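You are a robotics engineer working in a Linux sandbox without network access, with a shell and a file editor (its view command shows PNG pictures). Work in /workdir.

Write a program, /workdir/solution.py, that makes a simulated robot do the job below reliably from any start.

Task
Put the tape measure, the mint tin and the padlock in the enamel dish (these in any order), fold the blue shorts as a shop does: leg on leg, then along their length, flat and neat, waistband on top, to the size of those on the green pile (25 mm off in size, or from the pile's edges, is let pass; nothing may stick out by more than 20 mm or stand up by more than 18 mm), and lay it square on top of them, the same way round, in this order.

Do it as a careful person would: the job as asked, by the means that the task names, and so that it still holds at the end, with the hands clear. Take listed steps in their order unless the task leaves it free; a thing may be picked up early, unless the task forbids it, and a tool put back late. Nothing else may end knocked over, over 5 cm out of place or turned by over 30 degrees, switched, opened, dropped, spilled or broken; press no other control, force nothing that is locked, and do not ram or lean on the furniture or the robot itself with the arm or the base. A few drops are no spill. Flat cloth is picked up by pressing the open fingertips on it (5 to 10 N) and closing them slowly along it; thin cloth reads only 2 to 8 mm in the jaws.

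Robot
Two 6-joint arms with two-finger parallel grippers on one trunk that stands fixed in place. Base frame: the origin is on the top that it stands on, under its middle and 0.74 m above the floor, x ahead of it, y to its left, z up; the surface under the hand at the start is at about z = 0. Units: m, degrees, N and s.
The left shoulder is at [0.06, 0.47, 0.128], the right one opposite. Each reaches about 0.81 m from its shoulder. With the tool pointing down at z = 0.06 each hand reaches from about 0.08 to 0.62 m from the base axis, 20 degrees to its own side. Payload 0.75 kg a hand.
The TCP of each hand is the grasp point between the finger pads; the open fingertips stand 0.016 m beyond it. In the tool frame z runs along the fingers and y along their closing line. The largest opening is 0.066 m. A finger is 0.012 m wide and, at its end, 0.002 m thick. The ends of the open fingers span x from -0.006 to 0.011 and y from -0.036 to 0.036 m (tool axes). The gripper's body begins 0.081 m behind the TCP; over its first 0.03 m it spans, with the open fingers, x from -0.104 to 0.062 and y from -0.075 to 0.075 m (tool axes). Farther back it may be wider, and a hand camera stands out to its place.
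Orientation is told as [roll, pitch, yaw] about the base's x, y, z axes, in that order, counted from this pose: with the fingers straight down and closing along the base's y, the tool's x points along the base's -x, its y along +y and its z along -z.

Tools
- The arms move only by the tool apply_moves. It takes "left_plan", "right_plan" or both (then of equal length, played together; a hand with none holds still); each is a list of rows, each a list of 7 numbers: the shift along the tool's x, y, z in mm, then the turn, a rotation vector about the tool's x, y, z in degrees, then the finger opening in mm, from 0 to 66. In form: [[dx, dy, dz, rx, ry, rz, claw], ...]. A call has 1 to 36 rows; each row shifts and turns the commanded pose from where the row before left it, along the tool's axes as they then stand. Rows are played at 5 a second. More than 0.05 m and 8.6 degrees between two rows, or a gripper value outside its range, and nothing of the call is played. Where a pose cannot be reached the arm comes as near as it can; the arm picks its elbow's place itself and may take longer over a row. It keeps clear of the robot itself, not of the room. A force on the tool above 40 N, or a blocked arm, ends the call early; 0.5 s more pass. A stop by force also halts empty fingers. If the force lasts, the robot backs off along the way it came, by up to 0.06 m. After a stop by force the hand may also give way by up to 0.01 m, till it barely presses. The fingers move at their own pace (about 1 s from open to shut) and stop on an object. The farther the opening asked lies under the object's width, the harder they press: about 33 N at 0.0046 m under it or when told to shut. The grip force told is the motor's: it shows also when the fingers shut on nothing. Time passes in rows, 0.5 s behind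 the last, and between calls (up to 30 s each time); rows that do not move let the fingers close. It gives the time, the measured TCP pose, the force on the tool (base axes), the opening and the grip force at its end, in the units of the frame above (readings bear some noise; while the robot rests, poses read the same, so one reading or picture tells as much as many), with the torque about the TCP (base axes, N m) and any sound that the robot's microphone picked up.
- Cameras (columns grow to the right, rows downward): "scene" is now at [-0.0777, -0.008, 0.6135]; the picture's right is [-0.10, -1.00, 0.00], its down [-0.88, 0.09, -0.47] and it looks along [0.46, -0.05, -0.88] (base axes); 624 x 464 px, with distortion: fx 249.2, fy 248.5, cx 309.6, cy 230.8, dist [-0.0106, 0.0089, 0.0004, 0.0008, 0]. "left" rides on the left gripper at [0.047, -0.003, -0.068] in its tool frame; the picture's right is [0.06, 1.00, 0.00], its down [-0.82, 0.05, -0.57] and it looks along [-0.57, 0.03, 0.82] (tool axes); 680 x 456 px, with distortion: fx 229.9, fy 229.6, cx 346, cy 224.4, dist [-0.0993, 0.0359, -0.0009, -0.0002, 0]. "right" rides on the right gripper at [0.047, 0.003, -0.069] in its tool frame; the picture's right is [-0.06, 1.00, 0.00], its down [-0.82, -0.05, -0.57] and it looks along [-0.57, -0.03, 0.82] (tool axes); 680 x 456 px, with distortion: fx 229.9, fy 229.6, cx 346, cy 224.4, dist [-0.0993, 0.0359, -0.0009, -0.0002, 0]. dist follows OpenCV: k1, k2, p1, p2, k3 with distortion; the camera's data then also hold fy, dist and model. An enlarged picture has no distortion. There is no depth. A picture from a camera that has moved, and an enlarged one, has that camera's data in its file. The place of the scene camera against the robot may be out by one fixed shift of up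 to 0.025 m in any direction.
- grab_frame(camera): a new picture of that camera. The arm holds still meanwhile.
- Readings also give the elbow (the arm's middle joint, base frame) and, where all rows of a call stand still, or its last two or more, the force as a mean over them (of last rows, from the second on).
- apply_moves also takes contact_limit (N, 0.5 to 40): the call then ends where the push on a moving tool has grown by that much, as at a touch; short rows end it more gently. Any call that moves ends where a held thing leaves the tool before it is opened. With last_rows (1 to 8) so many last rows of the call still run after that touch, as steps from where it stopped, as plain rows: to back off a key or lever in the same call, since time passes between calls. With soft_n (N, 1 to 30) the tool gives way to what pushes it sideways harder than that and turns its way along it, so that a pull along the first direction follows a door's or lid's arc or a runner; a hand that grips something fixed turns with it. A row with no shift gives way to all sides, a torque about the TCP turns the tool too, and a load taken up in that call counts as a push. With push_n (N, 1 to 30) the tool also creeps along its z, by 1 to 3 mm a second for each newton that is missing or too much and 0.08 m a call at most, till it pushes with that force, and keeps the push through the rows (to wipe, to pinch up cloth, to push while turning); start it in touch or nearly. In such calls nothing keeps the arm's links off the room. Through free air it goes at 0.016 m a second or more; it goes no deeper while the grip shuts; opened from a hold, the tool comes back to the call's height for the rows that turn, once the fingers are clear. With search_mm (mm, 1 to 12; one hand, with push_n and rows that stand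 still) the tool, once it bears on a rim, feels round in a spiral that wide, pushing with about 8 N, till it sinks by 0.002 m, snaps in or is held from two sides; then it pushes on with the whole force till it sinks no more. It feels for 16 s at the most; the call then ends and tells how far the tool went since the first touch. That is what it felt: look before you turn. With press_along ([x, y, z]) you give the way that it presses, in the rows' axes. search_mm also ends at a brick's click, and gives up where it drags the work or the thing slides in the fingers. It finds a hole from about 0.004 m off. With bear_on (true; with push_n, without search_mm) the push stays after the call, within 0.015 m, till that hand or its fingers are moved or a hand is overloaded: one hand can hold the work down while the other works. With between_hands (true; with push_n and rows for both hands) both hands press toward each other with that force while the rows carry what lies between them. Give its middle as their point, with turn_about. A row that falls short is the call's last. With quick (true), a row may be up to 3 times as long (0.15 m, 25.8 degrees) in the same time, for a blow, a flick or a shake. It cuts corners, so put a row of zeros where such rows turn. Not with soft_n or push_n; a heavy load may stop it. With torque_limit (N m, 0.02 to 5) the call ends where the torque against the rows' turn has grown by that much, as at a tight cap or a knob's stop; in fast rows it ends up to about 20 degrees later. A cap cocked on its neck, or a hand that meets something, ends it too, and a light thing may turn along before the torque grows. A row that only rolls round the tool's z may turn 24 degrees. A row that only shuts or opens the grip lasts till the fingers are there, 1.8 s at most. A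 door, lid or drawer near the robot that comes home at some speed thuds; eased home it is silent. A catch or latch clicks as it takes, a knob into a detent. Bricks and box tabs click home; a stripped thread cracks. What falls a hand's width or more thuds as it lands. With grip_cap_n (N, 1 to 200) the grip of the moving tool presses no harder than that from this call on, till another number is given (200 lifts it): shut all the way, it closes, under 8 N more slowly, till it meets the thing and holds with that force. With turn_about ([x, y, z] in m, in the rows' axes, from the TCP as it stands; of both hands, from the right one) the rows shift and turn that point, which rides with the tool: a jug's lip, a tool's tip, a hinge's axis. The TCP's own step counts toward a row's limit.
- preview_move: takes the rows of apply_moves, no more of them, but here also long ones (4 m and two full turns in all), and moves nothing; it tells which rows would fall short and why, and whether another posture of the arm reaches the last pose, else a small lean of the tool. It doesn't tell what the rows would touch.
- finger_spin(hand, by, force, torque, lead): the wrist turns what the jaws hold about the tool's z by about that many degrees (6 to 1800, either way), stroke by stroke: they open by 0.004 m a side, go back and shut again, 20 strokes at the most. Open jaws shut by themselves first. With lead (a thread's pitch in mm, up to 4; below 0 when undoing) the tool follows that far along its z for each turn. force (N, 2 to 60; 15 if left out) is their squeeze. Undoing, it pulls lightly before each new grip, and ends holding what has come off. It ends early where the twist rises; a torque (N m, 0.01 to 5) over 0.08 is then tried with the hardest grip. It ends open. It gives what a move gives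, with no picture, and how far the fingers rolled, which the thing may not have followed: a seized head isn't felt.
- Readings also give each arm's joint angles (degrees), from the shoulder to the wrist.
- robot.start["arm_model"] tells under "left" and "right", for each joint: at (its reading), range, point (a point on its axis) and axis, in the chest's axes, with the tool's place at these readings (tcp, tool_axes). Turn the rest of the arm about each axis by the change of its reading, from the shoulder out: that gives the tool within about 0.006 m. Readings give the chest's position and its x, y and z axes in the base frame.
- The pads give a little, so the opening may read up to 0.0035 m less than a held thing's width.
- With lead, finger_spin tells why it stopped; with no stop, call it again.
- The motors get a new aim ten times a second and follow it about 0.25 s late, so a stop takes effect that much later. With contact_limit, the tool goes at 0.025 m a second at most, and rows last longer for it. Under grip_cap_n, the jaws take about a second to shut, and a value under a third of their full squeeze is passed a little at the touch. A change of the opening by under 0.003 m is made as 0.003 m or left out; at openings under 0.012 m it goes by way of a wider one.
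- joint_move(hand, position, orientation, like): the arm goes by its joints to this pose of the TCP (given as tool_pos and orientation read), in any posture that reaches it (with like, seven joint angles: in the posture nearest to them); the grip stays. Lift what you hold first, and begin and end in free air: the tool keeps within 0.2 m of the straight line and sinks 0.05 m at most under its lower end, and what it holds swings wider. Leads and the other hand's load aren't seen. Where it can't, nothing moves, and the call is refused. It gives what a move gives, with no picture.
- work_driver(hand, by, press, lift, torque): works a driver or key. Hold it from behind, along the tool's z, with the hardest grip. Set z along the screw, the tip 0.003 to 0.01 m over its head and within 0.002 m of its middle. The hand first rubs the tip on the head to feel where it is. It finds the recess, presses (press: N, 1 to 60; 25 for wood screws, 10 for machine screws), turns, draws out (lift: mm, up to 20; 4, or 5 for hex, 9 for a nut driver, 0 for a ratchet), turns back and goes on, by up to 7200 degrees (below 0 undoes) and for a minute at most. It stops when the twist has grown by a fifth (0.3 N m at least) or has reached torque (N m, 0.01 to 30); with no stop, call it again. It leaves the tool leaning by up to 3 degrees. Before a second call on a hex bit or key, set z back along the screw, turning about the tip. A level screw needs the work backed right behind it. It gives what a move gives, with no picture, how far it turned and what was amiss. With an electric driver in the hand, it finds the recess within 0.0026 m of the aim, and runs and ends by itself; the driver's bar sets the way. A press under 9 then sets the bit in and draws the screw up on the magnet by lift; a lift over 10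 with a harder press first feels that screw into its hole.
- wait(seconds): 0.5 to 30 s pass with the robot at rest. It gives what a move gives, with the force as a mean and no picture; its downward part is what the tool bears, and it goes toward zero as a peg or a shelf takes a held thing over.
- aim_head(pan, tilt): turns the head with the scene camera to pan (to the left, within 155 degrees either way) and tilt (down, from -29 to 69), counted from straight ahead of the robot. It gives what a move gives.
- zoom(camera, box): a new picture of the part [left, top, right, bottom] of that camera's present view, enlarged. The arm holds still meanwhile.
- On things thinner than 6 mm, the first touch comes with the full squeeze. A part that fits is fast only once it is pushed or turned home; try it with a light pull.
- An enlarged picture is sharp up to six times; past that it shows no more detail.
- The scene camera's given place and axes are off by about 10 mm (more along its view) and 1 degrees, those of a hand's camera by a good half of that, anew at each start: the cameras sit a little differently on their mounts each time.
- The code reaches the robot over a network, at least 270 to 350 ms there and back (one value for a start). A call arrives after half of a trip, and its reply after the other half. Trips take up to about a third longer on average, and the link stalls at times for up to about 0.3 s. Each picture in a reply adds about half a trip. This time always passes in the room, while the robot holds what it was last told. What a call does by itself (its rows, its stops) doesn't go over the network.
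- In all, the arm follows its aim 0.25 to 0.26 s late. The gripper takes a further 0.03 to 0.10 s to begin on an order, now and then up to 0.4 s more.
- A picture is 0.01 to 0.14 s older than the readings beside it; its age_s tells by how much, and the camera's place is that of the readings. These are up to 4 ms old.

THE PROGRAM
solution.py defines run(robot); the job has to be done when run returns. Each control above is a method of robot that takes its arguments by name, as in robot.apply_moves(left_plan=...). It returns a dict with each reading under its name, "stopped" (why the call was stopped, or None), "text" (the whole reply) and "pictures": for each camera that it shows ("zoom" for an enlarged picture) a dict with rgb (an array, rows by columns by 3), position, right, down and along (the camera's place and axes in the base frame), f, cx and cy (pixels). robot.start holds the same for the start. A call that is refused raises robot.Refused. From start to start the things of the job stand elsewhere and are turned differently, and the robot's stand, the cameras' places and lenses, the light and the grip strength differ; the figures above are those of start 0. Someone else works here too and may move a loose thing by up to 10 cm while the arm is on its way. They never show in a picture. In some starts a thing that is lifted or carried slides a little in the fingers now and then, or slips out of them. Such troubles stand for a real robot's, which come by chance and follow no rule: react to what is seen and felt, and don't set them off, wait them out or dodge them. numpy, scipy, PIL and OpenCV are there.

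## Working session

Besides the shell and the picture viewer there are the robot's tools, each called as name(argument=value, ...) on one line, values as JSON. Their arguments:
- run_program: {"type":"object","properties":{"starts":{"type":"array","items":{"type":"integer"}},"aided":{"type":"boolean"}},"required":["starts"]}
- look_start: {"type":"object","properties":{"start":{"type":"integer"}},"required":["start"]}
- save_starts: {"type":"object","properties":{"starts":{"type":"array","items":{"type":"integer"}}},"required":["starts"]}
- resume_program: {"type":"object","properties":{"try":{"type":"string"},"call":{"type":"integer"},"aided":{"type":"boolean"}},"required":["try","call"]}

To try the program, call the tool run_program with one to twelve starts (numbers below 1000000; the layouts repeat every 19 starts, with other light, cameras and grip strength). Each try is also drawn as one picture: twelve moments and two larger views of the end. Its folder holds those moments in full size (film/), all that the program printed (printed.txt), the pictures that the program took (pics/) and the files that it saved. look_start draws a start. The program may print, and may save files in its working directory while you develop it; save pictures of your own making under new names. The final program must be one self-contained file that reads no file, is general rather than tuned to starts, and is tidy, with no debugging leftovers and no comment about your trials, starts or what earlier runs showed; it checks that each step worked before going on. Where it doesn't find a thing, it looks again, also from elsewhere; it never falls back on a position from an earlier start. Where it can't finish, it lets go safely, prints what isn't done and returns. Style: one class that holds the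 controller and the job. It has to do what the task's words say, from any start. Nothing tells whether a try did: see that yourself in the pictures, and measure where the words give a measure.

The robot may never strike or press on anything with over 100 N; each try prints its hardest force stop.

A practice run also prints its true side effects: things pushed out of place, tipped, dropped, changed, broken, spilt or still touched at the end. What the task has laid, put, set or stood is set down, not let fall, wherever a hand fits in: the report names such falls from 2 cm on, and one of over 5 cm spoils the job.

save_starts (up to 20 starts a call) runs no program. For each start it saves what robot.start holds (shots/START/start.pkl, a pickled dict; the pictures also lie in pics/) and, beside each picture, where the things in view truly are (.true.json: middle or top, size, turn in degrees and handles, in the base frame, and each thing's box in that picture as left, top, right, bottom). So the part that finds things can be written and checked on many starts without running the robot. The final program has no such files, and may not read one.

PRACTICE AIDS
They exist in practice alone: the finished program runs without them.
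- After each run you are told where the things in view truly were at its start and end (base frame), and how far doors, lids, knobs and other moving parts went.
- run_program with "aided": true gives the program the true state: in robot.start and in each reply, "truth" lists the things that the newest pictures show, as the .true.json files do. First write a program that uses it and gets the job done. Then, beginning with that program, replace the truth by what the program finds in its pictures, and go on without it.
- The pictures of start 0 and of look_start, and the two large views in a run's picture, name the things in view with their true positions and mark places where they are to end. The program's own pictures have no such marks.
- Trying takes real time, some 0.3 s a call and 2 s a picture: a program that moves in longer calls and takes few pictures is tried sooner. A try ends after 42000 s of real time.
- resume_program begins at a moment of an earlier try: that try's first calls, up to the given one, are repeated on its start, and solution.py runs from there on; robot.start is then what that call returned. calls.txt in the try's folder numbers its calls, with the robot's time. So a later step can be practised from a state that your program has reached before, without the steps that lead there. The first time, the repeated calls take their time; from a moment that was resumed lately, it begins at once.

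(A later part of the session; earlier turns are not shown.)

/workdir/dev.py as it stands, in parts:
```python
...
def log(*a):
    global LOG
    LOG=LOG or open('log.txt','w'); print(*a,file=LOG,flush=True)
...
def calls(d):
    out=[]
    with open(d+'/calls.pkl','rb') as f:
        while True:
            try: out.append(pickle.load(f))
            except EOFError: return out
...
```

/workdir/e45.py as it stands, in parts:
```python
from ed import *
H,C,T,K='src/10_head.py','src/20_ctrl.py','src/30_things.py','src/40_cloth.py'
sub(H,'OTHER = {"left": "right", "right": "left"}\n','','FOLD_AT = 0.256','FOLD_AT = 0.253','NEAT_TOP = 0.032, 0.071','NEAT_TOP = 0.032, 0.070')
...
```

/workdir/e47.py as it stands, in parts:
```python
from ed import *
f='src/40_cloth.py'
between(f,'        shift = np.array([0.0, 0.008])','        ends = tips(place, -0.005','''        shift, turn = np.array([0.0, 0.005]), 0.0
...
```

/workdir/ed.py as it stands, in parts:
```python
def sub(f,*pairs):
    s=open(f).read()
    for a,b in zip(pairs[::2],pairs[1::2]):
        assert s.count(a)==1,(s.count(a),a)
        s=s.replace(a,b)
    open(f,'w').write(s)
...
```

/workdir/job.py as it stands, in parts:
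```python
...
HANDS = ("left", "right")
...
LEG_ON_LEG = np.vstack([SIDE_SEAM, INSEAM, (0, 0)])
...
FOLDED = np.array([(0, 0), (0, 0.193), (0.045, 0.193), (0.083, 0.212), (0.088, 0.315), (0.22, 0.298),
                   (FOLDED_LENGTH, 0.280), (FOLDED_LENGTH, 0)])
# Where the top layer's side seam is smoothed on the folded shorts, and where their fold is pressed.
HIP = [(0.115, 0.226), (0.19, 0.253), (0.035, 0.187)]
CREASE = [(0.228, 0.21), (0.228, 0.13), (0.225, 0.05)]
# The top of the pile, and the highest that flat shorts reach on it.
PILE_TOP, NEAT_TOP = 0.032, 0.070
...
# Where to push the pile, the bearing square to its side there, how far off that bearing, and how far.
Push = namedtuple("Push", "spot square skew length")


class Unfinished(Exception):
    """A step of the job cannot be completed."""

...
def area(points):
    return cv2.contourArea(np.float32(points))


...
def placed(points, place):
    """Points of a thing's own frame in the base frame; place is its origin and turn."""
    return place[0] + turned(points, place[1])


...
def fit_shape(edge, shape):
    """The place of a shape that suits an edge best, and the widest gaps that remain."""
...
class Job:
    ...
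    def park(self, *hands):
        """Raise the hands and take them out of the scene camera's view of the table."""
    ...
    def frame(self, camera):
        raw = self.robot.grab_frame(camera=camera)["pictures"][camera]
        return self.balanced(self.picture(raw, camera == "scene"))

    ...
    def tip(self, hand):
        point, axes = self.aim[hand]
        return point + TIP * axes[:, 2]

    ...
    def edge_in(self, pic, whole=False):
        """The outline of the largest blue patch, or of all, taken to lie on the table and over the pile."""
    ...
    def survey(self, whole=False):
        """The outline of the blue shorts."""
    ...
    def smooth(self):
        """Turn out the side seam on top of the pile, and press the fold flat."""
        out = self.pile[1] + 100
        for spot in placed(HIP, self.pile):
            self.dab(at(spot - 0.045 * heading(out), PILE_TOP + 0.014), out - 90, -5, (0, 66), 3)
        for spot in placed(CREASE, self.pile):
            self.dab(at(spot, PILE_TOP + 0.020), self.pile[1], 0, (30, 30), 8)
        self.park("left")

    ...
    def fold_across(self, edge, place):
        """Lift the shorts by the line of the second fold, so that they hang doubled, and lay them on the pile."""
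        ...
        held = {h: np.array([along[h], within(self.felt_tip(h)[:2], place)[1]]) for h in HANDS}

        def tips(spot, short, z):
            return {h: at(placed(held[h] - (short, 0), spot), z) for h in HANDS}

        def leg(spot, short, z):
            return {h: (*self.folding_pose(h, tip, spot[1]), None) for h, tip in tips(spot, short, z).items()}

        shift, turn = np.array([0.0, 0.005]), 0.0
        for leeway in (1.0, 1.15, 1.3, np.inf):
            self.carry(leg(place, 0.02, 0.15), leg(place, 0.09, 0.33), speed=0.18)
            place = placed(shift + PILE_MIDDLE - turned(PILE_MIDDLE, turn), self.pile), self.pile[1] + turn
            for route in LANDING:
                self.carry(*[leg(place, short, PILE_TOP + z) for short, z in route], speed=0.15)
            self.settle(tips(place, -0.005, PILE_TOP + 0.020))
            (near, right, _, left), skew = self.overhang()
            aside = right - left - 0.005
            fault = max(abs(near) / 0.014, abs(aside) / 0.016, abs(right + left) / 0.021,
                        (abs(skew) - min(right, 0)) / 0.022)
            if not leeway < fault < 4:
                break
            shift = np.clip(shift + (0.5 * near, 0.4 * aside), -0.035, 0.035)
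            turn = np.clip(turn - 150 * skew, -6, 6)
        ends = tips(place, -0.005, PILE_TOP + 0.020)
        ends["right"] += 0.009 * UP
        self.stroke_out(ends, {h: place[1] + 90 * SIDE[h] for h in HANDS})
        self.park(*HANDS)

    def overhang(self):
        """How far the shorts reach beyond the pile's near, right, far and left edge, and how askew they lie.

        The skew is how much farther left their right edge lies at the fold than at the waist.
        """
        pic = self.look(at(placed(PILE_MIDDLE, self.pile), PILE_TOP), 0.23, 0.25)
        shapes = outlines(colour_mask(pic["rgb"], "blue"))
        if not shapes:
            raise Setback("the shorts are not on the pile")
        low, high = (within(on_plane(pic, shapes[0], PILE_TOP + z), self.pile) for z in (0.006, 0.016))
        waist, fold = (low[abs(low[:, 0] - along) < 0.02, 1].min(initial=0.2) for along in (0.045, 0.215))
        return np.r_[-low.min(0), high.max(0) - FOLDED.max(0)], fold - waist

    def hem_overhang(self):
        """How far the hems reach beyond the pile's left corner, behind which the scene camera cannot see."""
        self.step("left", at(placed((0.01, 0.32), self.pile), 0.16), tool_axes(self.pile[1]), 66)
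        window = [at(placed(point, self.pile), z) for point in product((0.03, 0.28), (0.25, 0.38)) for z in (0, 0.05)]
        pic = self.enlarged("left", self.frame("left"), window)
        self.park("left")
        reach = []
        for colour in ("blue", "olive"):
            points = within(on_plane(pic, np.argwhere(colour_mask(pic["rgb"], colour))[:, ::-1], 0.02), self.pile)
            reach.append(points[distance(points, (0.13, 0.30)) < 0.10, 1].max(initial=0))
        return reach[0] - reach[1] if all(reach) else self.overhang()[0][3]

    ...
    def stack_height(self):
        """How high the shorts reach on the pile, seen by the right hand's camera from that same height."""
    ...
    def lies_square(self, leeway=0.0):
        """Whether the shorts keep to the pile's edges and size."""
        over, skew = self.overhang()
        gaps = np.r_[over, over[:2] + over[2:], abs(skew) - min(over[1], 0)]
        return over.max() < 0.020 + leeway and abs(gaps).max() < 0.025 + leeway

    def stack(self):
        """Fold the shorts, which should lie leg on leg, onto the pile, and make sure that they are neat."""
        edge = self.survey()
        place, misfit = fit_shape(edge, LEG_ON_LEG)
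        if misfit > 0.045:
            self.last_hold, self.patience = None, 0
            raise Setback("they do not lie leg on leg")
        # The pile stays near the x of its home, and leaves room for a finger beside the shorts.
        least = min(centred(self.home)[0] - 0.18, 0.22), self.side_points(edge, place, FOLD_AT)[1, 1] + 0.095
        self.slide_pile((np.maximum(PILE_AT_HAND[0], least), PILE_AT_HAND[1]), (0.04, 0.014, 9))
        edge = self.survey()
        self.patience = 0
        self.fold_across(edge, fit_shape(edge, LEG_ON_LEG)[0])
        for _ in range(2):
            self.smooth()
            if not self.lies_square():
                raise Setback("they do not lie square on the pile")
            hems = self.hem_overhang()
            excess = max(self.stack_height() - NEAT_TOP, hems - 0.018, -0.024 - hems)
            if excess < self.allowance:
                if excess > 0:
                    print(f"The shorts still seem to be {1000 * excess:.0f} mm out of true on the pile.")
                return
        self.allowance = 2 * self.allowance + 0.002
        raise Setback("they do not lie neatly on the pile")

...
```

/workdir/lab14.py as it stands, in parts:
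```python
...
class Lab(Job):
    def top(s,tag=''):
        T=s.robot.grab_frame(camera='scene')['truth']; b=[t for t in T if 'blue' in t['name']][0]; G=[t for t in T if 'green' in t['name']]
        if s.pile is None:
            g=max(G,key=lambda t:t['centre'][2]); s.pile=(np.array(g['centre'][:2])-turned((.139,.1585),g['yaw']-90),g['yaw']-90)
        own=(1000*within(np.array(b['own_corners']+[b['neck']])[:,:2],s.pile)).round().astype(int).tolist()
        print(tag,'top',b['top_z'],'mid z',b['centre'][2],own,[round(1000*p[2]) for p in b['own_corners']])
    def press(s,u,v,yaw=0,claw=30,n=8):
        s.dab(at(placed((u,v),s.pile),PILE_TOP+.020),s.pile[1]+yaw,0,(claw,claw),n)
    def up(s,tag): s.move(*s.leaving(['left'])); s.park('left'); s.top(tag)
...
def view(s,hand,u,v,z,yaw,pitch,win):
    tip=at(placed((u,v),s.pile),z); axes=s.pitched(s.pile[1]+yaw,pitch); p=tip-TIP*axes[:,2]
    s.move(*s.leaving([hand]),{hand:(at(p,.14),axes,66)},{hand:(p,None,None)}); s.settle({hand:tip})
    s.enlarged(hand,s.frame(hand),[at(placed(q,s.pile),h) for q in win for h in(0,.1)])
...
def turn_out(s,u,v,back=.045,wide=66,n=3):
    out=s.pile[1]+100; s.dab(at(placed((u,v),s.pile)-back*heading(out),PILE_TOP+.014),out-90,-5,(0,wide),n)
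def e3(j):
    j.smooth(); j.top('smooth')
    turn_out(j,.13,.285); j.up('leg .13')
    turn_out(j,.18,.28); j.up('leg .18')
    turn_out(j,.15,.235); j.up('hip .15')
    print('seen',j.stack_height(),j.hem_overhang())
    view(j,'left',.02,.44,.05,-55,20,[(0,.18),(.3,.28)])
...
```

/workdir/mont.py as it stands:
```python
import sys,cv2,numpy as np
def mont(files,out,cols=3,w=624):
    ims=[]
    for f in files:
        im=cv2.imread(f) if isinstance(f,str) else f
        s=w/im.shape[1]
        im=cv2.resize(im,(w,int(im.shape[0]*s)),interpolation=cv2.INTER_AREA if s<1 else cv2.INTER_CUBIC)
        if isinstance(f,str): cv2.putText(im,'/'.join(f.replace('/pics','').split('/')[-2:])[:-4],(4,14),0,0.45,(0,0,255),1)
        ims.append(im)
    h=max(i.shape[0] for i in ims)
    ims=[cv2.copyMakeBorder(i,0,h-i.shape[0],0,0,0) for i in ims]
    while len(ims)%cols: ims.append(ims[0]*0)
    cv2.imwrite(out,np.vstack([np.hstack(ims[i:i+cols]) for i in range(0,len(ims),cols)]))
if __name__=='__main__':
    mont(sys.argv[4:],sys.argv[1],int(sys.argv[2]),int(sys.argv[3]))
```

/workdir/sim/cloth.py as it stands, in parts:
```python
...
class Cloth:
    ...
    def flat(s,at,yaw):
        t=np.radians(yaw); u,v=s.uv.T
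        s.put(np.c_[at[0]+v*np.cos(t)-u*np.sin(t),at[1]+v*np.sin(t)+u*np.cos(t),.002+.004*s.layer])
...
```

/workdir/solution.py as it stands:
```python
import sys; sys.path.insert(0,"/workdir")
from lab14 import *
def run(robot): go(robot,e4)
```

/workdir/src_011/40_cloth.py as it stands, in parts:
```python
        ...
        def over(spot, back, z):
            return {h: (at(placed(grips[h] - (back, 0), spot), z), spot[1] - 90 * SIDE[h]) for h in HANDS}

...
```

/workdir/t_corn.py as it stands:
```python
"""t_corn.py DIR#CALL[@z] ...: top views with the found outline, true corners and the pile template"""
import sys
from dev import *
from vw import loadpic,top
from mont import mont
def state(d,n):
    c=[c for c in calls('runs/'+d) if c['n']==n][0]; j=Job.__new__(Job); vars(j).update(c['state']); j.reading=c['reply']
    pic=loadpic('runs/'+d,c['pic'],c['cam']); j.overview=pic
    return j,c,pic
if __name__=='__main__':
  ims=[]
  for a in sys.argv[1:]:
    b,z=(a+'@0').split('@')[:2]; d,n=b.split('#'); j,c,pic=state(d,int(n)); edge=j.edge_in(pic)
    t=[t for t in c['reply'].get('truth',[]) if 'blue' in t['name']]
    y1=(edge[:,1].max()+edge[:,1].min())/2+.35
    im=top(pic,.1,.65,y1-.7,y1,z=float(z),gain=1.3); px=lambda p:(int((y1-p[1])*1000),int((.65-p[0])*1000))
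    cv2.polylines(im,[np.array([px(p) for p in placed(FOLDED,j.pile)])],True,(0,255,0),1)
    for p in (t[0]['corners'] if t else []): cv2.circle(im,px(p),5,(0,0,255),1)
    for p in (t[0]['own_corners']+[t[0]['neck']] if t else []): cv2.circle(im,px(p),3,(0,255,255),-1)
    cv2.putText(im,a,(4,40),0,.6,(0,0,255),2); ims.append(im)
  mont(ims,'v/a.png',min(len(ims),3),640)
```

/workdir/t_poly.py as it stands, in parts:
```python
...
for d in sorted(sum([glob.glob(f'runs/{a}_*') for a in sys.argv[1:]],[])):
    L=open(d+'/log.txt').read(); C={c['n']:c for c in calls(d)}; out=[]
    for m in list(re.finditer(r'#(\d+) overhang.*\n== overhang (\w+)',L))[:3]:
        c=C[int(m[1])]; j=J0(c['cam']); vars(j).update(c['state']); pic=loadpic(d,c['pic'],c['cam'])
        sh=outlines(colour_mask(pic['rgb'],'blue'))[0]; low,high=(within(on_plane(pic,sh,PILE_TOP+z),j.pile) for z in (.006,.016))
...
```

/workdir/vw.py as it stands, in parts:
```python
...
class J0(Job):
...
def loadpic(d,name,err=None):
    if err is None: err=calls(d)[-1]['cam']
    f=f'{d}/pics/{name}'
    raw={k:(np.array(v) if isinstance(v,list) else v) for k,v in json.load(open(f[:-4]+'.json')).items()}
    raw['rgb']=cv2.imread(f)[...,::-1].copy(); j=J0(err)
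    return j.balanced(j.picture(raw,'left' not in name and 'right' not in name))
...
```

View /workdir/v/a.png

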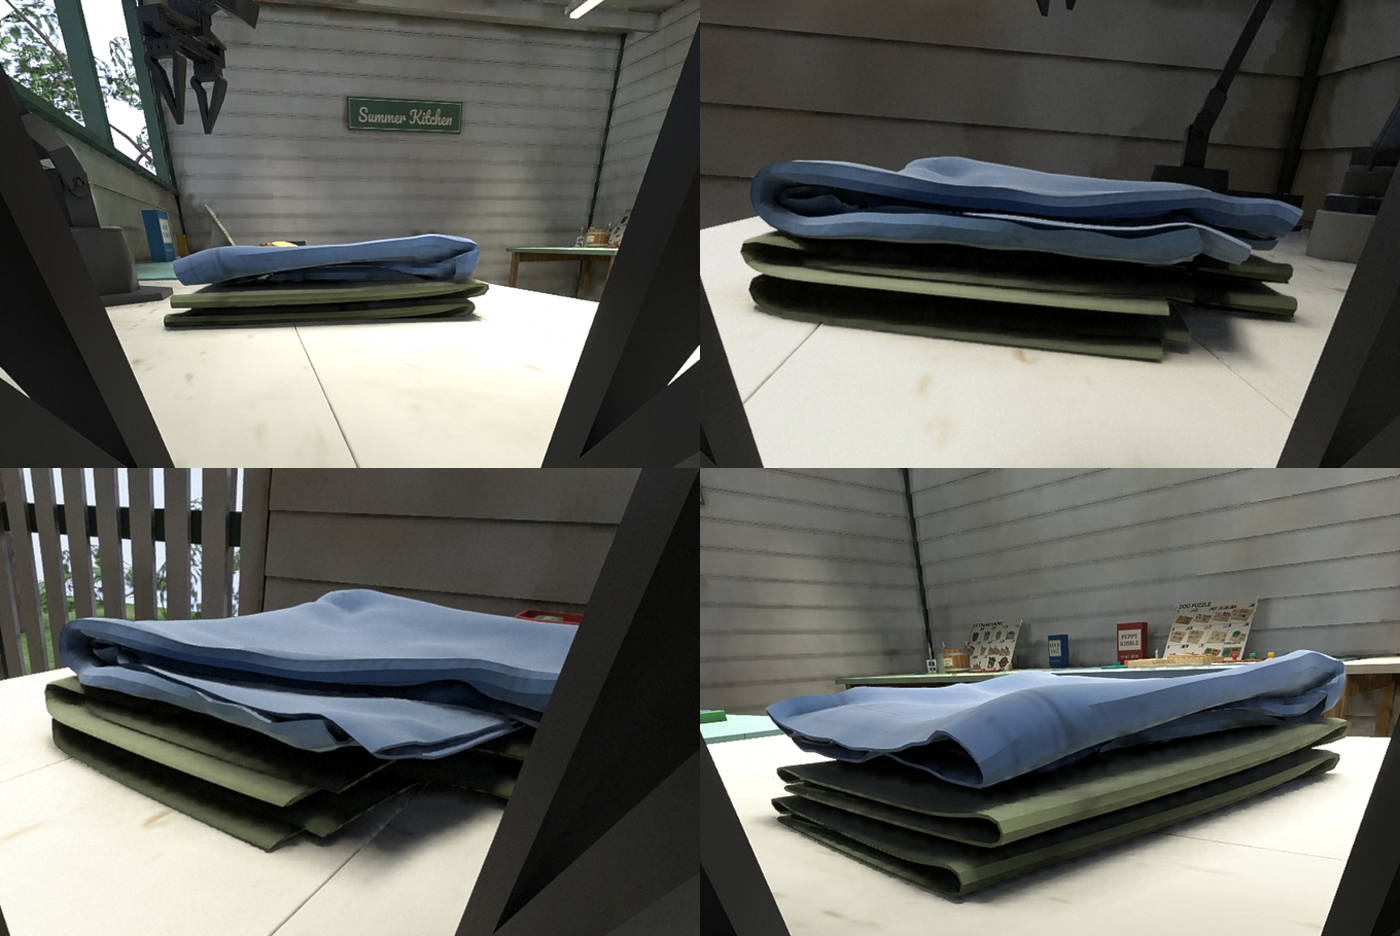

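```bash
cd /workdir && cat >> lab14.py <<'E'
def e5(j):
    j.smooth(); j.top('smooth')
    j.press(.215,.03,0,16,12); j.up('a .215,.03')
    j.press(.245,.035,0,24,12); j.up('b .245,.035')
    j.press(.23,.03,-80,30,25); j.up('c 25N along')
    j.dab(at(placed((.20,.035),j.pile),PILE_TOP+.02),j.pile[1]-90,-5,(0,60),5); j.up('d open to far')
    print('seen',j.stack_height())
E
sed -i 's/e4)/e5)/' solution.py
```

```text
(no output)
```

resume_program(try="052_start232", call=156, aided=true)

```text
start 232: the program ran to its end; ended at 356 s after 46 calls; force stops 0; side effects: line pairs was pushed out of place; picture: runs/057_start232/film.png
truly, at the start (base frame, m): tape measure middle [0.58, -0.204, 0.01], turned -61.0 degrees; pocket dish top [0.31, -0.31, 0.004], turned 90.0 degrees; mint tin middle [0.331, -0.151, 0.009], turned -139.0 degrees; padlock middle [0.42, -0.421, 0.008], turned 83.0 degrees; blue shorts middle [0.412, 0.06, 0.029], its own corners (two of the hem, then the upper outer ends) [[0.494, 0.012, 0.008], [0.483, 0.129, 0.001], [0.335, 0.066, 0.002], [0.457, -0.028, 0.005]], the middle of its top edge [0.351, -0.038, 0.002], 20% lying open; folded green shorts middle [0.396, 0.553, 0.024], turned 77.0 degrees; folded green shorts middle [0.399, 0.554, 0.008], turned 75.0 degrees; enamel dish middle [0.31, -0.31, 0.013], turned 90.0 degrees
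truly, at the end (base frame, m): tape measure middle [0.279, -0.296, 0.014], turned -1.0 degrees; pocket dish top [0.307, -0.312, 0.004], turned 91.0 degrees; mint tin middle [0.351, -0.312, 0.013], turned -89.0 degrees; padlock middle [0.277, -0.338, 0.012], turned 88.0 degrees; blue shorts middle [0.374, 0.3, 0.042], its own corners (two of the hem, then the upper outer ends) [[0.323, 0.469, 0.038], [0.304, 0.465, 0.04], [0.254, 0.368, 0.039], [0.246, 0.374, 0.057]], the middle of its top edge [0.224, 0.201, 0.034], 29% lying open; enamel dish middle [0.307, -0.312, 0.013], turned 91.0 degrees; folded green shorts middle [0.368, 0.325, 0.024], turned 83.0 degrees; folded green shorts middle [0.376, 0.328, 0.008], turned 81.0 degrees
start top 0.068 mid z 0.043 [[77, 297], [58, 291], [21, 187], [10, 190], [10, 18]] [39, 40, 40, 62]
smooth top 0.067 mid z 0.043 [[77, 296], [58, 291], [20, 188], [10, 196], [10, 19]] [39, 40, 38, 55]
a .215,.03 top 0.064 mid z 0.043 [[77, 296], [58, 291], [20, 188], [11, 195], [10, 19]] [38, 40, 38, 55]
b .245,.035 top 0.062 mid z 0.042 [[77, 296], [58, 291], [20, 188], [11, 195], [10, 19]] [38, 40, 39, 56]
c 25N along top 0.062 mid z 0.042 [[77, 296], [58, 290], [21, 187], [12, 192], [11, 18]] [38, 40, 39, 57]
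d open to far top 0.062 mid z 0.042 [[77, 296], [58, 290], [21, 187], [12, 192], [11, 18]] [38, 40, 39, 57]
seen 0.06350000000000006
```

```bash
cd /workdir; cat > e48.py <<'E'
from ed import *
sub('src/10_head.py','''# Where the top layer's side seam is smoothed on the folded shorts, and where their fold is pressed.
HIP = [(0.115, 0.226), (0.19, 0.253), (0.035, 0.187)]
CREASE = [(0.228, 0.21), (0.228, 0.13), (0.225, 0.05)]
''','''# Where the side seams of hip and leg are smoothed on the folded shorts, and where their fold is pressed.
SEAMS = [(0.13, 0.285), (0.18, 0.28), (0.19, 0.253), (0.115, 0.226), (0.035, 0.187)]
CREASE = [(0.228, 0.21), (0.228, 0.14), (0.228, 0.075), (0.213, 0.031), (0.243, 0.036)]
''','''Push = namedtuple("Push", "spot square skew length")
''','''Push = namedtuple("Push", "spot square skew length")
# How far the shorts reach beyond the pile's four edges and beyond its hems, and how much farther left
# their right edge lies at the fold than at the waist.
Lie = namedtuple("Lie", "near right far left hem skew")
''')
f='src/40_cloth.py'
sub(f,'"""Turn out the side seam on top of the pile, and press the fold flat."""','"""Turn out the side seams on top of the pile, and press the fold flat."""',
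'placed(HIP, self.pile)','placed(SEAMS, self.pile)','(30, 30), 8)','(24, 24), 11)',
'shift, turn = np.array([0.0, 0.005]), 0.0','shift, turn = np.array([0.002, 0.005]), 0.0',
'''            (near, right, _, left), skew = self.overhang()
            aside = right - left - 0.005
            fault = max(abs(near) / 0.014, abs(aside) / 0.016, abs(right + left) / 0.021,
                        (abs(skew) - min(right, 0)) / 0.022)
''','''            near, right, _, left, hem, skew = self.overhang()
            behind, aside = max(near + 0.003, hem - 0.008), right - left - 0.005
            fault = max(abs(behind) / 0.014, abs(aside) / 0.016, abs(right + left) / 0.021,
                        (abs(skew) - min(right, 0)) / 0.022)
''','(0.5 * near, 0.4 * aside)','(0.5 * behind, 0.4 * aside)',
'''        """How far the shorts reach beyond the pile's near, right, far and left edge, and how askew they lie.

        The skew is how much farther left their right edge lies at the fold than at the waist.
        """
''','''        """How the shorts lie on the pile, as the scene camera sees it."""
''','''        return np.r_[-low.min(0), high.max(0) - FOLDED.max(0)], fold - waist

    def hem_overhang(self):
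''','''        hem = 0.080 - low[low[:, 1] > 0.25, 0].min(initial=0.2)
        return Lie(*-low.min(0), *high.max(0) - FOLDED.max(0), hem, fold - waist)

    def left_overhang(self):
''','self.overhang()[0][3]','self.overhang().left',
'''        over, skew = self.overhang()
        gaps = np.r_[over, over[:2] + over[2:], abs(skew) - min(over[1], 0)]
        return over.max() < 0.020 + leeway and abs(gaps).max() < 0.025 + leeway
''','''        near, right, far, left, hem, skew = self.overhang()
        # The waistband lies above the level on which it is measured, and so looks short.
        out = max(near + 0.005, right, far, left, hem - 0.003)
        off = np.abs([near, right, far, left, near + far, right + left, abs(skew) - min(right, 0)]).max()
        return out < 0.020 + leeway and off < 0.025 + leeway
''','''            hems = self.hem_overhang()
            excess = max(self.stack_height() - NEAT_TOP, hems - 0.018, -0.024 - hems)
''','''            left = self.left_overhang()
            excess = max(self.stack_height() - NEAT_TOP, left - 0.018, -0.024 - left)
''')
E
python3 e48.py; sh build.sh; awk 'length>120' job.py; sed -i 's/hem_overhang/left_overhang/g' lab14.py; sed -n 199,202p runs/052_start223/calls.txt; cat >> lab14.py <<'E'
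def e6(j):
    j.smooth(); j.top('smooth')
    print('seen',j.stack_height(),j.left_overhang())
    view(j,'left',.02,.44,.05,-55,20,[(0,.18),(.3,.28)])
    j.park('left')
    view(j,'right',-.06,-.10,.03,50,27,[(0,.25),(.28,0)])
    j.park('right')
    turn_out(j,.018,.18); j.up('waist corner')
    j.press(.06,.175,0,24,11); j.up('press .06')
    j.overview=j.frame('scene'); print(j.overhang(),j.lies_square())
E
sed -i 's/e5)/e6)/' solution.py
```

```text
199 362.3 s apply_moves
200 364.5 s joint_move
201 366.9 s joint_move
202 370.4 s apply_moves
```

resume_program(try="052_start223", call=201, aided=true)

```text
start 223: the program ran to its end; ended at 480 s after 62 calls; force stops 0; side effects: line pairs was pushed out of place; picture: runs/058_start223/film.png
truly, at the start (base frame, m): tape measure middle [0.496, -0.394, 0.01], turned 89.0 degrees; pocket dish top [0.26, -0.31, 0.004], turned 90.0 degrees; mint tin middle [0.413, -0.193, 0.009], turned 94.0 degrees; padlock middle [0.419, -0.361, 0.008], turned 104.0 degrees; blue shorts middle [0.225, 0.079, 0.029], its own corners (two of the hem, then the upper outer ends) [[0.305, 0.028, 0.008], [0.298, 0.145, 0.001], [0.148, 0.088, 0.002], [0.267, -0.011, 0.005]], the middle of its top edge [0.16, -0.017, 0.002], 20% lying open; enamel dish middle [0.26, -0.31, 0.013], turned 90.0 degrees
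truly, at the end (base frame, m): tape measure middle [0.237, -0.288, 0.014], turned -180.0 degrees; pocket dish top [0.263, -0.311, 0.004], turned 90.0 degrees; mint tin middle [0.304, -0.311, 0.013], turned 88.0 degrees; padlock middle [0.235, -0.339, 0.012], turned 91.0 degrees; blue shorts middle [0.338, 0.309, 0.042], its own corners (two of the hem, then the upper outer ends) [[0.332, 0.463, 0.033], [0.314, 0.498, 0.043], [0.202, 0.393, 0.036], [0.212, 0.384, 0.062]], the middle of its top edge [0.163, 0.217, 0.041], 31% lying open; enamel dish middle [0.263, -0.311, 0.013], turned 90.0 degrees; folded green shorts middle [0.337, 0.34, 0.024], turned 77.0 degrees; folded green shorts middle [0.339, 0.338, 0.008], turned 77.0 degrees
start top 0.069 mid z 0.043 [[106, 277], [85, 306], [-5, 182], [10, 164], [-5, -1]] [33, 43, 36, 64]
smooth top 0.064 mid z 0.042 [[106, 277], [81, 307], [-4, 180], [8, 170], [-3, 0]] [33, 43, 36, 63]
seen 0.06746694528875385 -0.0063957346738669485
waist corner top 0.064 mid z 0.042 [[106, 277], [81, 307], [-4, 180], [6, 173], [-3, 0]] [33, 43, 36, 62]
press .06 top 0.064 mid z 0.042 [[106, 277], [81, 307], [-4, 180], [7, 173], [-3, 0]] [33, 43, 36, 62]
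Lie(near=-0.005140142644991565, right=-0.007563530189597427, far=0.01987360259983123, left=0.014255138058333228, hem=-0.0048133163609995755, skew=-0.002495940717851159) True
```

```bash
cd /workdir && export OMP_NUM_THREADS=1; python3 - <<'E'
from job import *
from dev import calls
from t_corn import state
import re
L=open('runs/044_start208/log.txt').read()
n=int(re.findall(r'#(\d+) survey[^\n]*\n  area[^\n]*\n== strip',L)[-1]); j,c,pic=state('044_start208',n); edge=j.edge_in(pic)
class R:
    Refused=KeyError
    def apply_moves(s,**k): return j.reading|{'stopped':None,'text':''}
    def joint_move(s,**k): return j.reading|{'stopped':None,'text':''}
j.robot=R(); j.pose=lambda h:j.aim[h]; j.width=lambda h:.004
seq=iter([Lie(0,-.003,0,-.005,.03,0),Lie(.016,-.003,0,-.005,0,0),Lie(-.003,0,0,-.005,0,0)])
def oh(): print('tips',[j.tip(h).round(3) for h in HANDS]); return next(seq)
j.overhang=oh
j.fold_across(edge,fit_shape(edge,LEG_ON_LEG)[0])
# the new checks on the logged pictures of accepted packets
import glob
from vw import J0,loadpic
for d in sorted(glob.glob('runs/04[14]_*')):
    L=open(d+'/log.txt').read(); m=re.search(r'#(\d+) overhang.*\n== overhang free',L)
    if not m: continue
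    c={c['n']:c for c in calls(d)}[int(m[1])]; k=J0(c['cam']); vars(k).update(c['state']); p=loadpic(d,c['pic'],c['cam']); k.look=lambda *a:p
    print(d[-3:],np.round(1000*np.array(k.overhang())).astype(int),k.lies_square())
E
cp job.py solution.py; rm -rf src_059; cp -r src src_059; grep -nE "HIP|hem_overhang|print\(|open\(" solution.py
```

```text
tips [array([0.469, 0.371, 0.052]), array([0.412, 0.167, 0.052])]
tips [array([0.479, 0.367, 0.052]), array([0.422, 0.163, 0.052])]
tips [array([0.488, 0.364, 0.052]), array([0.431, 0.16 , 0.052])]
188 [ -7  -3   3 -13  18   3] True
190 [  5  -4   6  -2 -12   6] True
191 [  3   3   6 -10  -7  11] True
192 [  6   4  13   1 -12   0] True
193 [-15  -6   1 -15  14   6] True
194 [ -8 -10   6   0  14   3] True
195 [ -9   5  17 -12   5  12] True
198 [ -1   2   0 -22   2  -9] True
199 [-12   6  14 -11  11  -2] True
200 [  4  -1  18 -16 -28 -15] True
202 [-3 -9  4  2  6 -1] True
203 [  9   2  18 -12  -3  -9] False
204 [ -8  -6  -2 -13  20   2] True
205 [ -3 -13   4  -1  14   0] True
206 [ -3  -4  -1 -13  10  -4] True
208 [  3   2   6  -7 -13  10] True
209 [-5  3 14  5  4  1] True
210 [  1  -4   8   4 -11   3] True
1367:                    print(f"The shorts still seem to be {1000 * excess:.0f} mm out of true on the pile.")
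1408:                    print(f"Looking at the shorts again: {setback}.")
1430:            print(f"Not done: {', '.join(steps)} ({problem}).")
```

run_program(starts=[235,236,237,238,239,240,241,242,243,244,245,246])

```text
start 235: the program ran to its end; ended at 375 s after 204 calls; force stops 0; side effects: none; picture: runs/059_start235/film.png
truly, at the start (base frame, m): tape measure middle [0.567, -0.36, 0.01], turned -29.0 degrees; pocket dish top [0.38, -0.334, 0.004], turned -29.0 degrees; mint tin middle [0.529, -0.228, 0.009], turned 160.0 degrees; padlock middle [0.607, -0.278, 0.008], turned -13.0 degrees; blue shorts middle [0.337, 0.067, 0.029], its own corners (two of the hem, then the upper outer ends) [[0.395, -0.009, 0.008], [0.429, 0.103, 0.001], [0.269, 0.103, 0.002], [0.344, -0.032, 0.005]], the middle of its top edge [0.243, 0.0, 0.002], 20% lying open; folded green shorts middle [0.347, 0.385, 0.024], turned 97.0 degrees; enamel dish middle [0.38, -0.334, 0.013], turned -29.0 degrees; folded green shorts middle [0.351, 0.394, 0.008], turned 94.0 degrees
truly, at the end (base frame, m): tape measure middle [0.353, -0.349, 0.014], turned -26.0 degrees; pocket dish top [0.386, -0.332, 0.004], turned -29.0 degrees; mint tin middle [0.405, -0.297, 0.013], turned 154.0 degrees; padlock middle [0.398, -0.368, 0.012], turned 151.0 degrees; blue shorts middle [0.36, 0.355, 0.042], its own corners (two of the hem, then the upper outer ends) [[0.282, 0.503, 0.033], [0.276, 0.53, 0.043], [0.209, 0.388, 0.044], [0.221, 0.393, 0.062]], the middle of its top edge [0.216, 0.221, 0.038], 30% lying open; enamel dish middle [0.386, -0.332, 0.013], turned -29.0 degrees; folded green shorts middle [0.34, 0.385, 0.024], turned 96.0 degrees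; clay flower pot middle [-0.11, 0.62, 0.05], turned 90.0 degrees; folded green shorts middle [0.346, 0.388, 0.008], turned 95.0 degrees

start 236: the program ran to its end; ended at 480 s after 248 calls; force stops 0; side effects: none; picture: runs/059_start236/film.png
truly, at the start (base frame, m): tape measure middle [0.462, -0.456, 0.01], turned 122.0 degrees; pocket dish top [0.26, -0.31, 0.004], turned 90.0 degrees; mint tin middle [0.538, -0.289, 0.009], turned -50.0 degrees; padlock middle [0.52, -0.205, 0.008], turned 82.0 degrees; blue shorts middle [0.299, 0.111, 0.029], its own corners (two of the hem, then the upper outer ends) [[0.356, 0.034, 0.008], [0.392, 0.145, 0.001], [0.232, 0.147, 0.002], [0.305, 0.012, 0.005]], the middle of its top edge [0.204, 0.045, 0.002], 20% lying open; enamel dish middle [0.26, -0.31, 0.013], turned 90.0 degrees
truly, at the end (base frame, m): tape measure middle [0.235, -0.289, 0.014], turned 179.0 degrees; pocket dish top [0.261, -0.312, 0.004], turned 89.0 degrees; mint tin middle [0.303, -0.316, 0.013], turned 88.0 degrees; padlock middle [0.231, -0.34, 0.012], turned 88.0 degrees; blue shorts middle [0.375, 0.547, 0.042], its own corners (two of the hem, then the upper outer ends) [[0.363, 0.728, 0.044], [0.386, 0.714, 0.015], [0.243, 0.626, 0.055], [0.258, 0.617, 0.034]], the middle of its top edge [0.19, 0.481, 0.043], 32% lying open; folded green shorts middle [0.364, 0.56, 0.024], turned 80.0 degrees; folded green shorts middle [0.374, 0.56, 0.008], turned 82.0 degrees; enamel dish middle [0.261, -0.312, 0.013], turned 89.0 degrees

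start 237: the program ran to its end; ended at 702 s after 351 calls; force stops 0; side effects: none; picture: runs/059_start237/film.png
truly, at the start (base frame, m): tape measure middle [0.457, -0.23, 0.01], turned -102.0 degrees; pocket dish top [0.361, -0.381, 0.004], turned 11.0 degrees; mint tin middle [0.54, -0.255, 0.009], turned 156.0 degrees; padlock middle [0.446, -0.079, 0.008], turned 19.0 degrees; blue shorts middle [0.312, 0.116, 0.029], its own corners (two of the hem, then the upper outer ends) [[0.37, 0.04, 0.008], [0.404, 0.152, 0.001], [0.244, 0.151, 0.002], [0.32, 0.017, 0.005]], the middle of its top edge [0.219, 0.048, 0.002], 20% lying open; enamel dish middle [0.361, -0.381, 0.013], turned 11.0 degrees
truly, at the end (base frame, m): tape measure middle [0.381, -0.348, 0.014], turned -83.0 degrees; pocket dish top [0.359, -0.381, 0.004], turned 11.0 degrees; mint tin middle [0.371, -0.422, 0.013], turned -170.0 degrees; padlock middle [0.328, -0.357, 0.012], turned 11.0 degrees; blue shorts middle [0.38, 0.572, 0.042], its own corners (two of the hem, then the upper outer ends) [[0.332, 0.751, 0.043], [0.333, 0.727, 0.033], [0.237, 0.624, 0.052], [0.227, 0.626, 0.042]], the middle of its top edge [0.223, 0.468, 0.055], 31% lying open; folded green shorts middle [0.364, 0.59, 0.024], turned 88.0 degrees; folded green shorts middle [0.371, 0.599, 0.008], turned 88.0 degrees; enamel dish middle [0.359, -0.381, 0.013], turned 11.0 degrees
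Looking at the shorts again: the cloth slipped.

start 238: the program ran to its end; ended at 545 s after 279 calls; force stops 0; side effects: none; picture: runs/059_start238/film.png
truly, at the start (base frame, m): tape measure middle [0.528, -0.382, 0.01], turned 67.0 degrees; pocket dish top [0.392, -0.389, 0.004], turned 81.0 degrees; mint tin middle [0.421, -0.15, 0.009], turned -42.0 degrees; padlock middle [0.548, -0.252, 0.008], turned 18.0 degrees; blue shorts middle [0.404, 0.053, 0.029], its own corners (two of the hem, then the upper outer ends) [[0.456, -0.026, 0.008], [0.499, 0.083, 0.001], [0.339, 0.094, 0.002], [0.405, -0.046, 0.005]], the middle of its top edge [0.306, -0.007, 0.002], 20% lying open; folded green shorts middle [0.362, 0.445, 0.024], turned 70.0 degrees; folded green shorts middle [0.361, 0.442, 0.008], turned 68.0 degrees; enamel dish middle [0.392, -0.389, 0.013], turned 81.0 degrees
truly, at the end (base frame, m): tape measure middle [0.368, -0.36, 0.014], turned 172.0 degrees; pocket dish top [0.393, -0.389, 0.004], turned 81.0 degrees; mint tin middle [0.435, -0.395, 0.013], turned 82.0 degrees; padlock middle [0.361, -0.411, 0.012], turned 83.0 degrees; blue shorts middle [0.395, 0.408, 0.042], its own corners (two of the hem, then the upper outer ends) [[0.376, 0.573, 0.034], [0.425, 0.601, 0.042], [0.272, 0.474, 0.036], [0.295, 0.51, 0.05]], the middle of its top edge [0.209, 0.35, 0.056], 31% lying open; enamel dish middle [0.393, -0.389, 0.013], turned 81.0 degrees; folded green shorts middle [0.39, 0.441, 0.024], turned 68.0 degrees; folded green shorts middle [0.388, 0.434, 0.008], turned 68.0 degrees; clay flower pot middle [-0.11, 0.62, 0.05], turned 90.0 degrees
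Looking at the shorts again: the cloth slipped.

start 239: the program ran to its end; ended at 1455 s after 692 calls; force stops 0; side effects: none; picture: runs/059_start239/film.png
truly, at the start (base frame, m): tape measure middle [0.53, -0.176, 0.01], turned -29.0 degrees; pocket dish top [0.31, -0.36, 0.004], turned 90.0 degrees; mint tin middle [0.398, -0.163, 0.009], turned 122.0 degrees; padlock middle [0.507, -0.383, 0.008], turned 34.0 degrees; blue shorts middle [0.385, 0.029, 0.029], its own corners (two of the hem, then the upper outer ends) [[0.414, -0.062, 0.008], [0.484, 0.031, 0.001], [0.333, 0.085, 0.002], [0.359, -0.067, 0.005]], the middle of its top edge [0.274, -0.002, 0.002], 20% lying open; enamel dish middle [0.31, -0.36, 0.013], turned 90.0 degrees
truly, at the end (base frame, m): tape measure middle [0.282, -0.337, 0.014], turned 0.0 degrees; pocket dish top [0.315, -0.36, 0.004], turned 90.0 degrees; mint tin middle [0.353, -0.356, 0.013], turned 91.0 degrees; padlock middle [0.288, -0.385, 0.012], turned 92.0 degrees; blue shorts middle [0.375, 0.487, 0.043], its own corners (two of the hem, then the upper outer ends) [[0.283, 0.641, 0.033], [0.3, 0.654, 0.035], [0.228, 0.519, 0.035], [0.242, 0.519, 0.064]], the middle of its top edge [0.251, 0.352, 0.05], 29% lying open; folded green shorts middle [0.367, 0.505, 0.024], turned 94.0 degrees; folded green shorts middle [0.371, 0.51, 0.008], turned 94.0 degrees; enamel dish middle [0.315, -0.36, 0.013], turned 90.0 degrees; clay flower pot middle [-0.11, 0.62, 0.05], turned 90.0 degrees
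Looking at the shorts again: they do not lie neatly on the pile.
Looking at the shorts again: they do not lie leg on leg.

start 240: the program ran to its end; ended at 1104 s after 504 calls; force stops 0; side effects: none; picture: runs/059_start240/film.png
truly, at the start (base frame, m): tape measure middle [0.527, -0.387, 0.01], turned 129.0 degrees; pocket dish top [0.334, -0.347, 0.004], turned -180.0 degrees; mint tin middle [0.544, -0.277, 0.009], turned 85.0 degrees; padlock middle [0.386, -0.177, 0.008], turned 41.0 degrees; blue shorts middle [0.279, 0.11, 0.029], its own corners (two of the hem, then the upper outer ends) [[0.351, 0.048, 0.008], [0.362, 0.165, 0.001], [0.205, 0.131, 0.002], [0.307, 0.015, 0.005]], the middle of its top edge [0.201, 0.025, 0.002], 20% lying open; folded green shorts middle [0.34, 0.474, 0.024], turned 110.0 degrees; folded green shorts middle [0.348, 0.475, 0.008], turned 107.0 degrees; enamel dish middle [0.334, -0.347, 0.013], turned -180.0 degrees
truly, at the end (base frame, m): tape measure middle [0.357, -0.312, 0.014], turned 91.0 degrees; pocket dish top [0.334, -0.347, 0.004], turned -180.0 degrees; mint tin middle [0.334, -0.39, 0.013], turned 1.0 degrees; padlock middle [0.307, -0.319, 0.012], turned 0.0 degrees; blue shorts middle [0.351, 0.456, 0.043], its own corners (two of the hem, then the upper outer ends) [[0.244, 0.575, 0.034], [0.245, 0.603, 0.038], [0.213, 0.434, 0.045], [0.208, 0.441, 0.058]], the middle of its top edge [0.249, 0.298, 0.041], 30% lying open; folded green shorts middle [0.327, 0.475, 0.024], turned 112.0 degrees; folded green shorts middle [0.34, 0.47, 0.008], turned 111.0 degrees; enamel dish middle [0.334, -0.347, 0.013], turned -180.0 degrees
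Looking at the shorts again: the fingers caught too little cloth.

start 241: the program ran to its end; ended at 399 s after 211 calls; force stops 0; side effects: none; picture: runs/059_start241/film.png
truly, at the start (base frame, m): tape measure middle [0.498, -0.328, 0.01], turned -109.0 degrees; pocket dish top [0.26, -0.36, 0.004], turned 90.0 degrees; mint tin middle [0.267, -0.472, 0.009], turned 22.0 degrees; padlock middle [0.418, -0.266, 0.008], turned 136.0 degrees; blue shorts middle [0.337, 0.066, 0.029], its own corners (two of the hem, then the upper outer ends) [[0.393, -0.011, 0.008], [0.43, 0.1, 0.001], [0.27, 0.103, 0.002], [0.343, -0.033, 0.005]], the middle of its top edge [0.242, 0.001, 0.002], 20% lying open; folded green shorts middle [0.335, 0.487, 0.024], turned 108.0 degrees; folded green shorts middle [0.342, 0.489, 0.008], turned 105.0 degrees; enamel dish middle [0.26, -0.36, 0.013], turned 90.0 degrees
truly, at the end (base frame, m): tape measure middle [0.243, -0.331, 0.014], turned -5.0 degrees; pocket dish top [0.266, -0.36, 0.004], turned 90.0 degrees; mint tin middle [0.309, -0.359, 0.013], turned 92.0 degrees; padlock middle [0.237, -0.389, 0.012], turned 94.0 degrees; blue shorts middle [0.356, 0.468, 0.042], its own corners (two of the hem, then the upper outer ends) [[0.246, 0.617, 0.032], [0.229, 0.598, 0.04], [0.222, 0.474, 0.038], [0.215, 0.486, 0.04]], the middle of its top edge [0.255, 0.307, 0.039], 30% lying open; folded green shorts middle [0.334, 0.483, 0.024], turned 110.0 degrees; folded green shorts middle [0.345, 0.481, 0.008], turned 108.0 degrees; enamel dish middle [0.266, -0.36, 0.013], turned 90.0 degrees

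start 242: the program ran to its end; ended at 887 s after 468 calls; force stops 0; side effects: none; picture: runs/059_start242/film.png
truly, at the start (base frame, m): tape measure middle [0.496, -0.394, 0.01], turned 89.0 degrees; pocket dish top [0.26, -0.31, 0.004], turned 90.0 degrees; mint tin middle [0.413, -0.193, 0.009], turned 94.0 degrees; padlock middle [0.419, -0.362, 0.008], turned 104.0 degrees; blue shorts middle [0.225, 0.079, 0.029], its own corners (two of the hem, then the upper outer ends) [[0.305, 0.028, 0.008], [0.298, 0.145, 0.001], [0.148, 0.088, 0.002], [0.267, -0.011, 0.005]], the middle of its top edge [0.16, -0.017, 0.002], 20% lying open; folded green shorts middle [0.36, 0.544, 0.024], turned 92.0 degrees; folded green shorts middle [0.366, 0.557, 0.008], turned 90.0 degrees; enamel dish middle [0.26, -0.31, 0.013], turned 90.0 degrees
truly, at the end (base frame, m): tape measure middle [0.236, -0.292, 0.014], turned 180.0 degrees; pocket dish top [0.262, -0.311, 0.004], turned 90.0 degrees; mint tin middle [0.304, -0.311, 0.013], turned 88.0 degrees; padlock middle [0.233, -0.339, 0.012], turned 90.0 degrees; blue shorts middle [0.38, 0.513, 0.045], its own corners (two of the hem, then the upper outer ends) [[0.302, 0.649, 0.034], [0.373, 0.715, 0.028], [0.31, 0.549, 0.061], [0.239, 0.541, 0.043]], the middle of its top edge [0.251, 0.369, 0.038], 29% lying open; folded green shorts middle [0.369, 0.547, 0.024], turned 97.0 degrees; folded green shorts middle [0.372, 0.546, 0.008], turned 95.0 degrees; enamel dish middle [0.262, -0.311, 0.013], turned 90.0 degrees
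Looking at the shorts again: they do not lie neatly on the pile.
Looking at the shorts again: they do not lie leg on leg.

start 243: the program ran to its end; ended at 395 s after 210 calls; force stops 0; side effects: none; picture: runs/059_start243/film.png
truly, at the start (base frame, m): tape measure middle [0.463, -0.444, 0.01], turned -65.0 degrees; pocket dish top [0.31, -0.31, 0.004], turned 90.0 degrees; mint tin middle [0.593, -0.2, 0.009], turned 30.0 degrees; padlock middle [0.44, -0.085, 0.008], turned -83.0 degrees; blue shorts middle [0.324, 0.136, 0.029], its own corners (two of the hem, then the upper outer ends) [[0.406, 0.088, 0.008], [0.395, 0.205, 0.001], [0.247, 0.143, 0.002], [0.369, 0.048, 0.005]], the middle of its top edge [0.263, 0.038, 0.002], 20% lying open; folded green shorts middle [0.334, 0.439, 0.024], turned 102.0 degrees; folded green shorts middle [0.336, 0.445, 0.008], turned 99.0 degrees; enamel dish middle [0.31, -0.31, 0.013], turned 90.0 degrees
truly, at the end (base frame, m): tape measure middle [0.286, -0.286, 0.014], turned 0.0 degrees; pocket dish top [0.31, -0.31, 0.004], turned 90.0 degrees; mint tin middle [0.343, -0.309, 0.013], turned 75.0 degrees; padlock middle [0.284, -0.337, 0.012], turned 92.0 degrees; blue shorts middle [0.359, 0.423, 0.042], its own corners (two of the hem, then the upper outer ends) [[0.264, 0.557, 0.033], [0.259, 0.593, 0.035], [0.219, 0.453, 0.049], [0.221, 0.43, 0.057]], the middle of its top edge [0.239, 0.286, 0.036], 30% lying open; folded green shorts middle [0.34, 0.447, 0.024], turned 102.0 degrees; folded green shorts middle [0.345, 0.447, 0.008], turned 101.0 degrees; enamel dish middle [0.31, -0.31, 0.013], turned 90.0 degrees

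start 244: the program ran to its end; ended at 877 s after 436 calls; force stops 0; side effects: none; picture: runs/059_start244/film.png
truly, at the start (base frame, m): tape measure middle [0.518, -0.327, 0.01], turned 97.0 degrees; pocket dish top [0.26, -0.31, 0.004], turned 90.0 degrees; mint tin middle [0.334, -0.116, 0.009], turned 34.0 degrees; padlock middle [0.406, -0.401, 0.008], turned 139.0 degrees; blue shorts middle [0.282, 0.111, 0.029], its own corners (two of the hem, then the upper outer ends) [[0.35, 0.045, 0.008], [0.368, 0.161, 0.001], [0.209, 0.136, 0.002], [0.304, 0.015, 0.005]], the middle of its top edge [0.199, 0.031, 0.002], 20% lying open; enamel dish middle [0.26, -0.31, 0.013], turned 90.0 degrees
truly, at the end (base frame, m): tape measure middle [0.225, -0.285, 0.014], turned 174.0 degrees; pocket dish top [0.26, -0.311, 0.004], turned 91.0 degrees; mint tin middle [0.3, -0.311, 0.013], turned 85.0 degrees; padlock middle [0.229, -0.333, 0.012], turned 86.0 degrees; blue shorts middle [0.373, 0.503, 0.042], its own corners (two of the hem, then the upper outer ends) [[0.319, 0.663, 0.033], [0.312, 0.672, 0.051], [0.236, 0.57, 0.034], [0.244, 0.587, 0.043]], the middle of its top edge [0.216, 0.404, 0.048], 29% lying open; folded green shorts middle [0.357, 0.523, 0.024], turned 82.0 degrees; folded green shorts middle [0.362, 0.521, 0.008], turned 82.0 degrees; enamel dish middle [0.26, -0.311, 0.013], turned 91.0 degrees
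Looking at the shorts again: they do not lie square on the pile.
Looking at the shorts again: they do not lie leg on leg.

start 245: the program ran to its end; ended at 408 s after 219 calls; force stops 0; side effects: none; picture: runs/059_start245/film.png
truly, at the start (base frame, m): tape measure middle [0.579, -0.341, 0.01], turned 109.0 degrees; pocket dish top [0.31, -0.36, 0.004], turned 90.0 degrees; mint tin middle [0.445, -0.302, 0.009], turned 28.0 degrees; padlock middle [0.578, -0.243, 0.008], turned -159.0 degrees; blue shorts middle [0.386, 0.064, 0.029], its own corners (two of the hem, then the upper outer ends) [[0.452, -0.005, 0.008], [0.474, 0.11, 0.001], [0.315, 0.092, 0.002], [0.404, -0.033, 0.005]], the middle of its top edge [0.3, -0.013, 0.002], 20% lying open; enamel dish middle [0.31, -0.36, 0.013], turned 90.0 degrees
truly, at the end (base frame, m): tape measure middle [0.279, -0.336, 0.014], turned 178.0 degrees; pocket dish top [0.31, -0.36, 0.004], turned 90.0 degrees; mint tin middle [0.353, -0.361, 0.013], turned 88.0 degrees; padlock middle [0.282, -0.387, 0.012], turned 89.0 degrees; blue shorts middle [0.354, 0.445, 0.042], its own corners (two of the hem, then the upper outer ends) [[0.253, 0.596, 0.033], [0.242, 0.595, 0.049], [0.199, 0.46, 0.043], [0.203, 0.463, 0.052]], the middle of its top edge [0.246, 0.285, 0.037], 30% lying open; folded green shorts middle [0.336, 0.467, 0.024], turned 102.0 degrees; folded green shorts middle [0.341, 0.465, 0.008], turned 102.0 degrees; enamel dish middle [0.31, -0.36, 0.013], turned 90.0 degrees

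start 246: the program ran to its end; ended at 672 s after 324 calls; force stops 0; side effects: none; picture: runs/059_start246/film.png
truly, at the start (base frame, m): tape measure middle [0.589, -0.346, 0.01], turned 68.0 degrees; pocket dish top [0.31, -0.36, 0.004], turned 90.0 degrees; mint tin middle [0.475, -0.236, 0.009], turned 104.0 degrees; padlock middle [0.589, -0.203, 0.008], turned 75.0 degrees; blue shorts middle [0.289, 0.009, 0.029], its own corners (two of the hem, then the upper outer ends) [[0.356, -0.059, 0.008], [0.376, 0.057, 0.001], [0.217, 0.036, 0.002], [0.309, -0.088, 0.005]], the middle of its top edge [0.204, -0.07, 0.002], 20% lying open; enamel dish middle [0.31, -0.36, 0.013], turned 90.0 degrees
truly, at the end (base frame, m): tape measure middle [0.28, -0.338, 0.014], turned 178.0 degrees; pocket dish top [0.313, -0.363, 0.004], turned 90.0 degrees; mint tin middle [0.35, -0.36, 0.013], turned 87.0 degrees; padlock middle [0.281, -0.389, 0.012], turned 89.0 degrees; blue shorts middle [0.352, 0.429, 0.042], its own corners (two of the hem, then the upper outer ends) [[0.292, 0.609, 0.039], [0.271, 0.576, 0.04], [0.195, 0.452, 0.041], [0.198, 0.449, 0.059]], the middle of its top edge [0.221, 0.284, 0.043], 30% lying open; folded green shorts middle [0.326, 0.452, 0.024], turned 101.0 degrees; enamel dish middle [0.313, -0.363, 0.013], turned 90.0 degrees; folded green shorts middle [0.331, 0.452, 0.008], turned 101.0 degrees
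```

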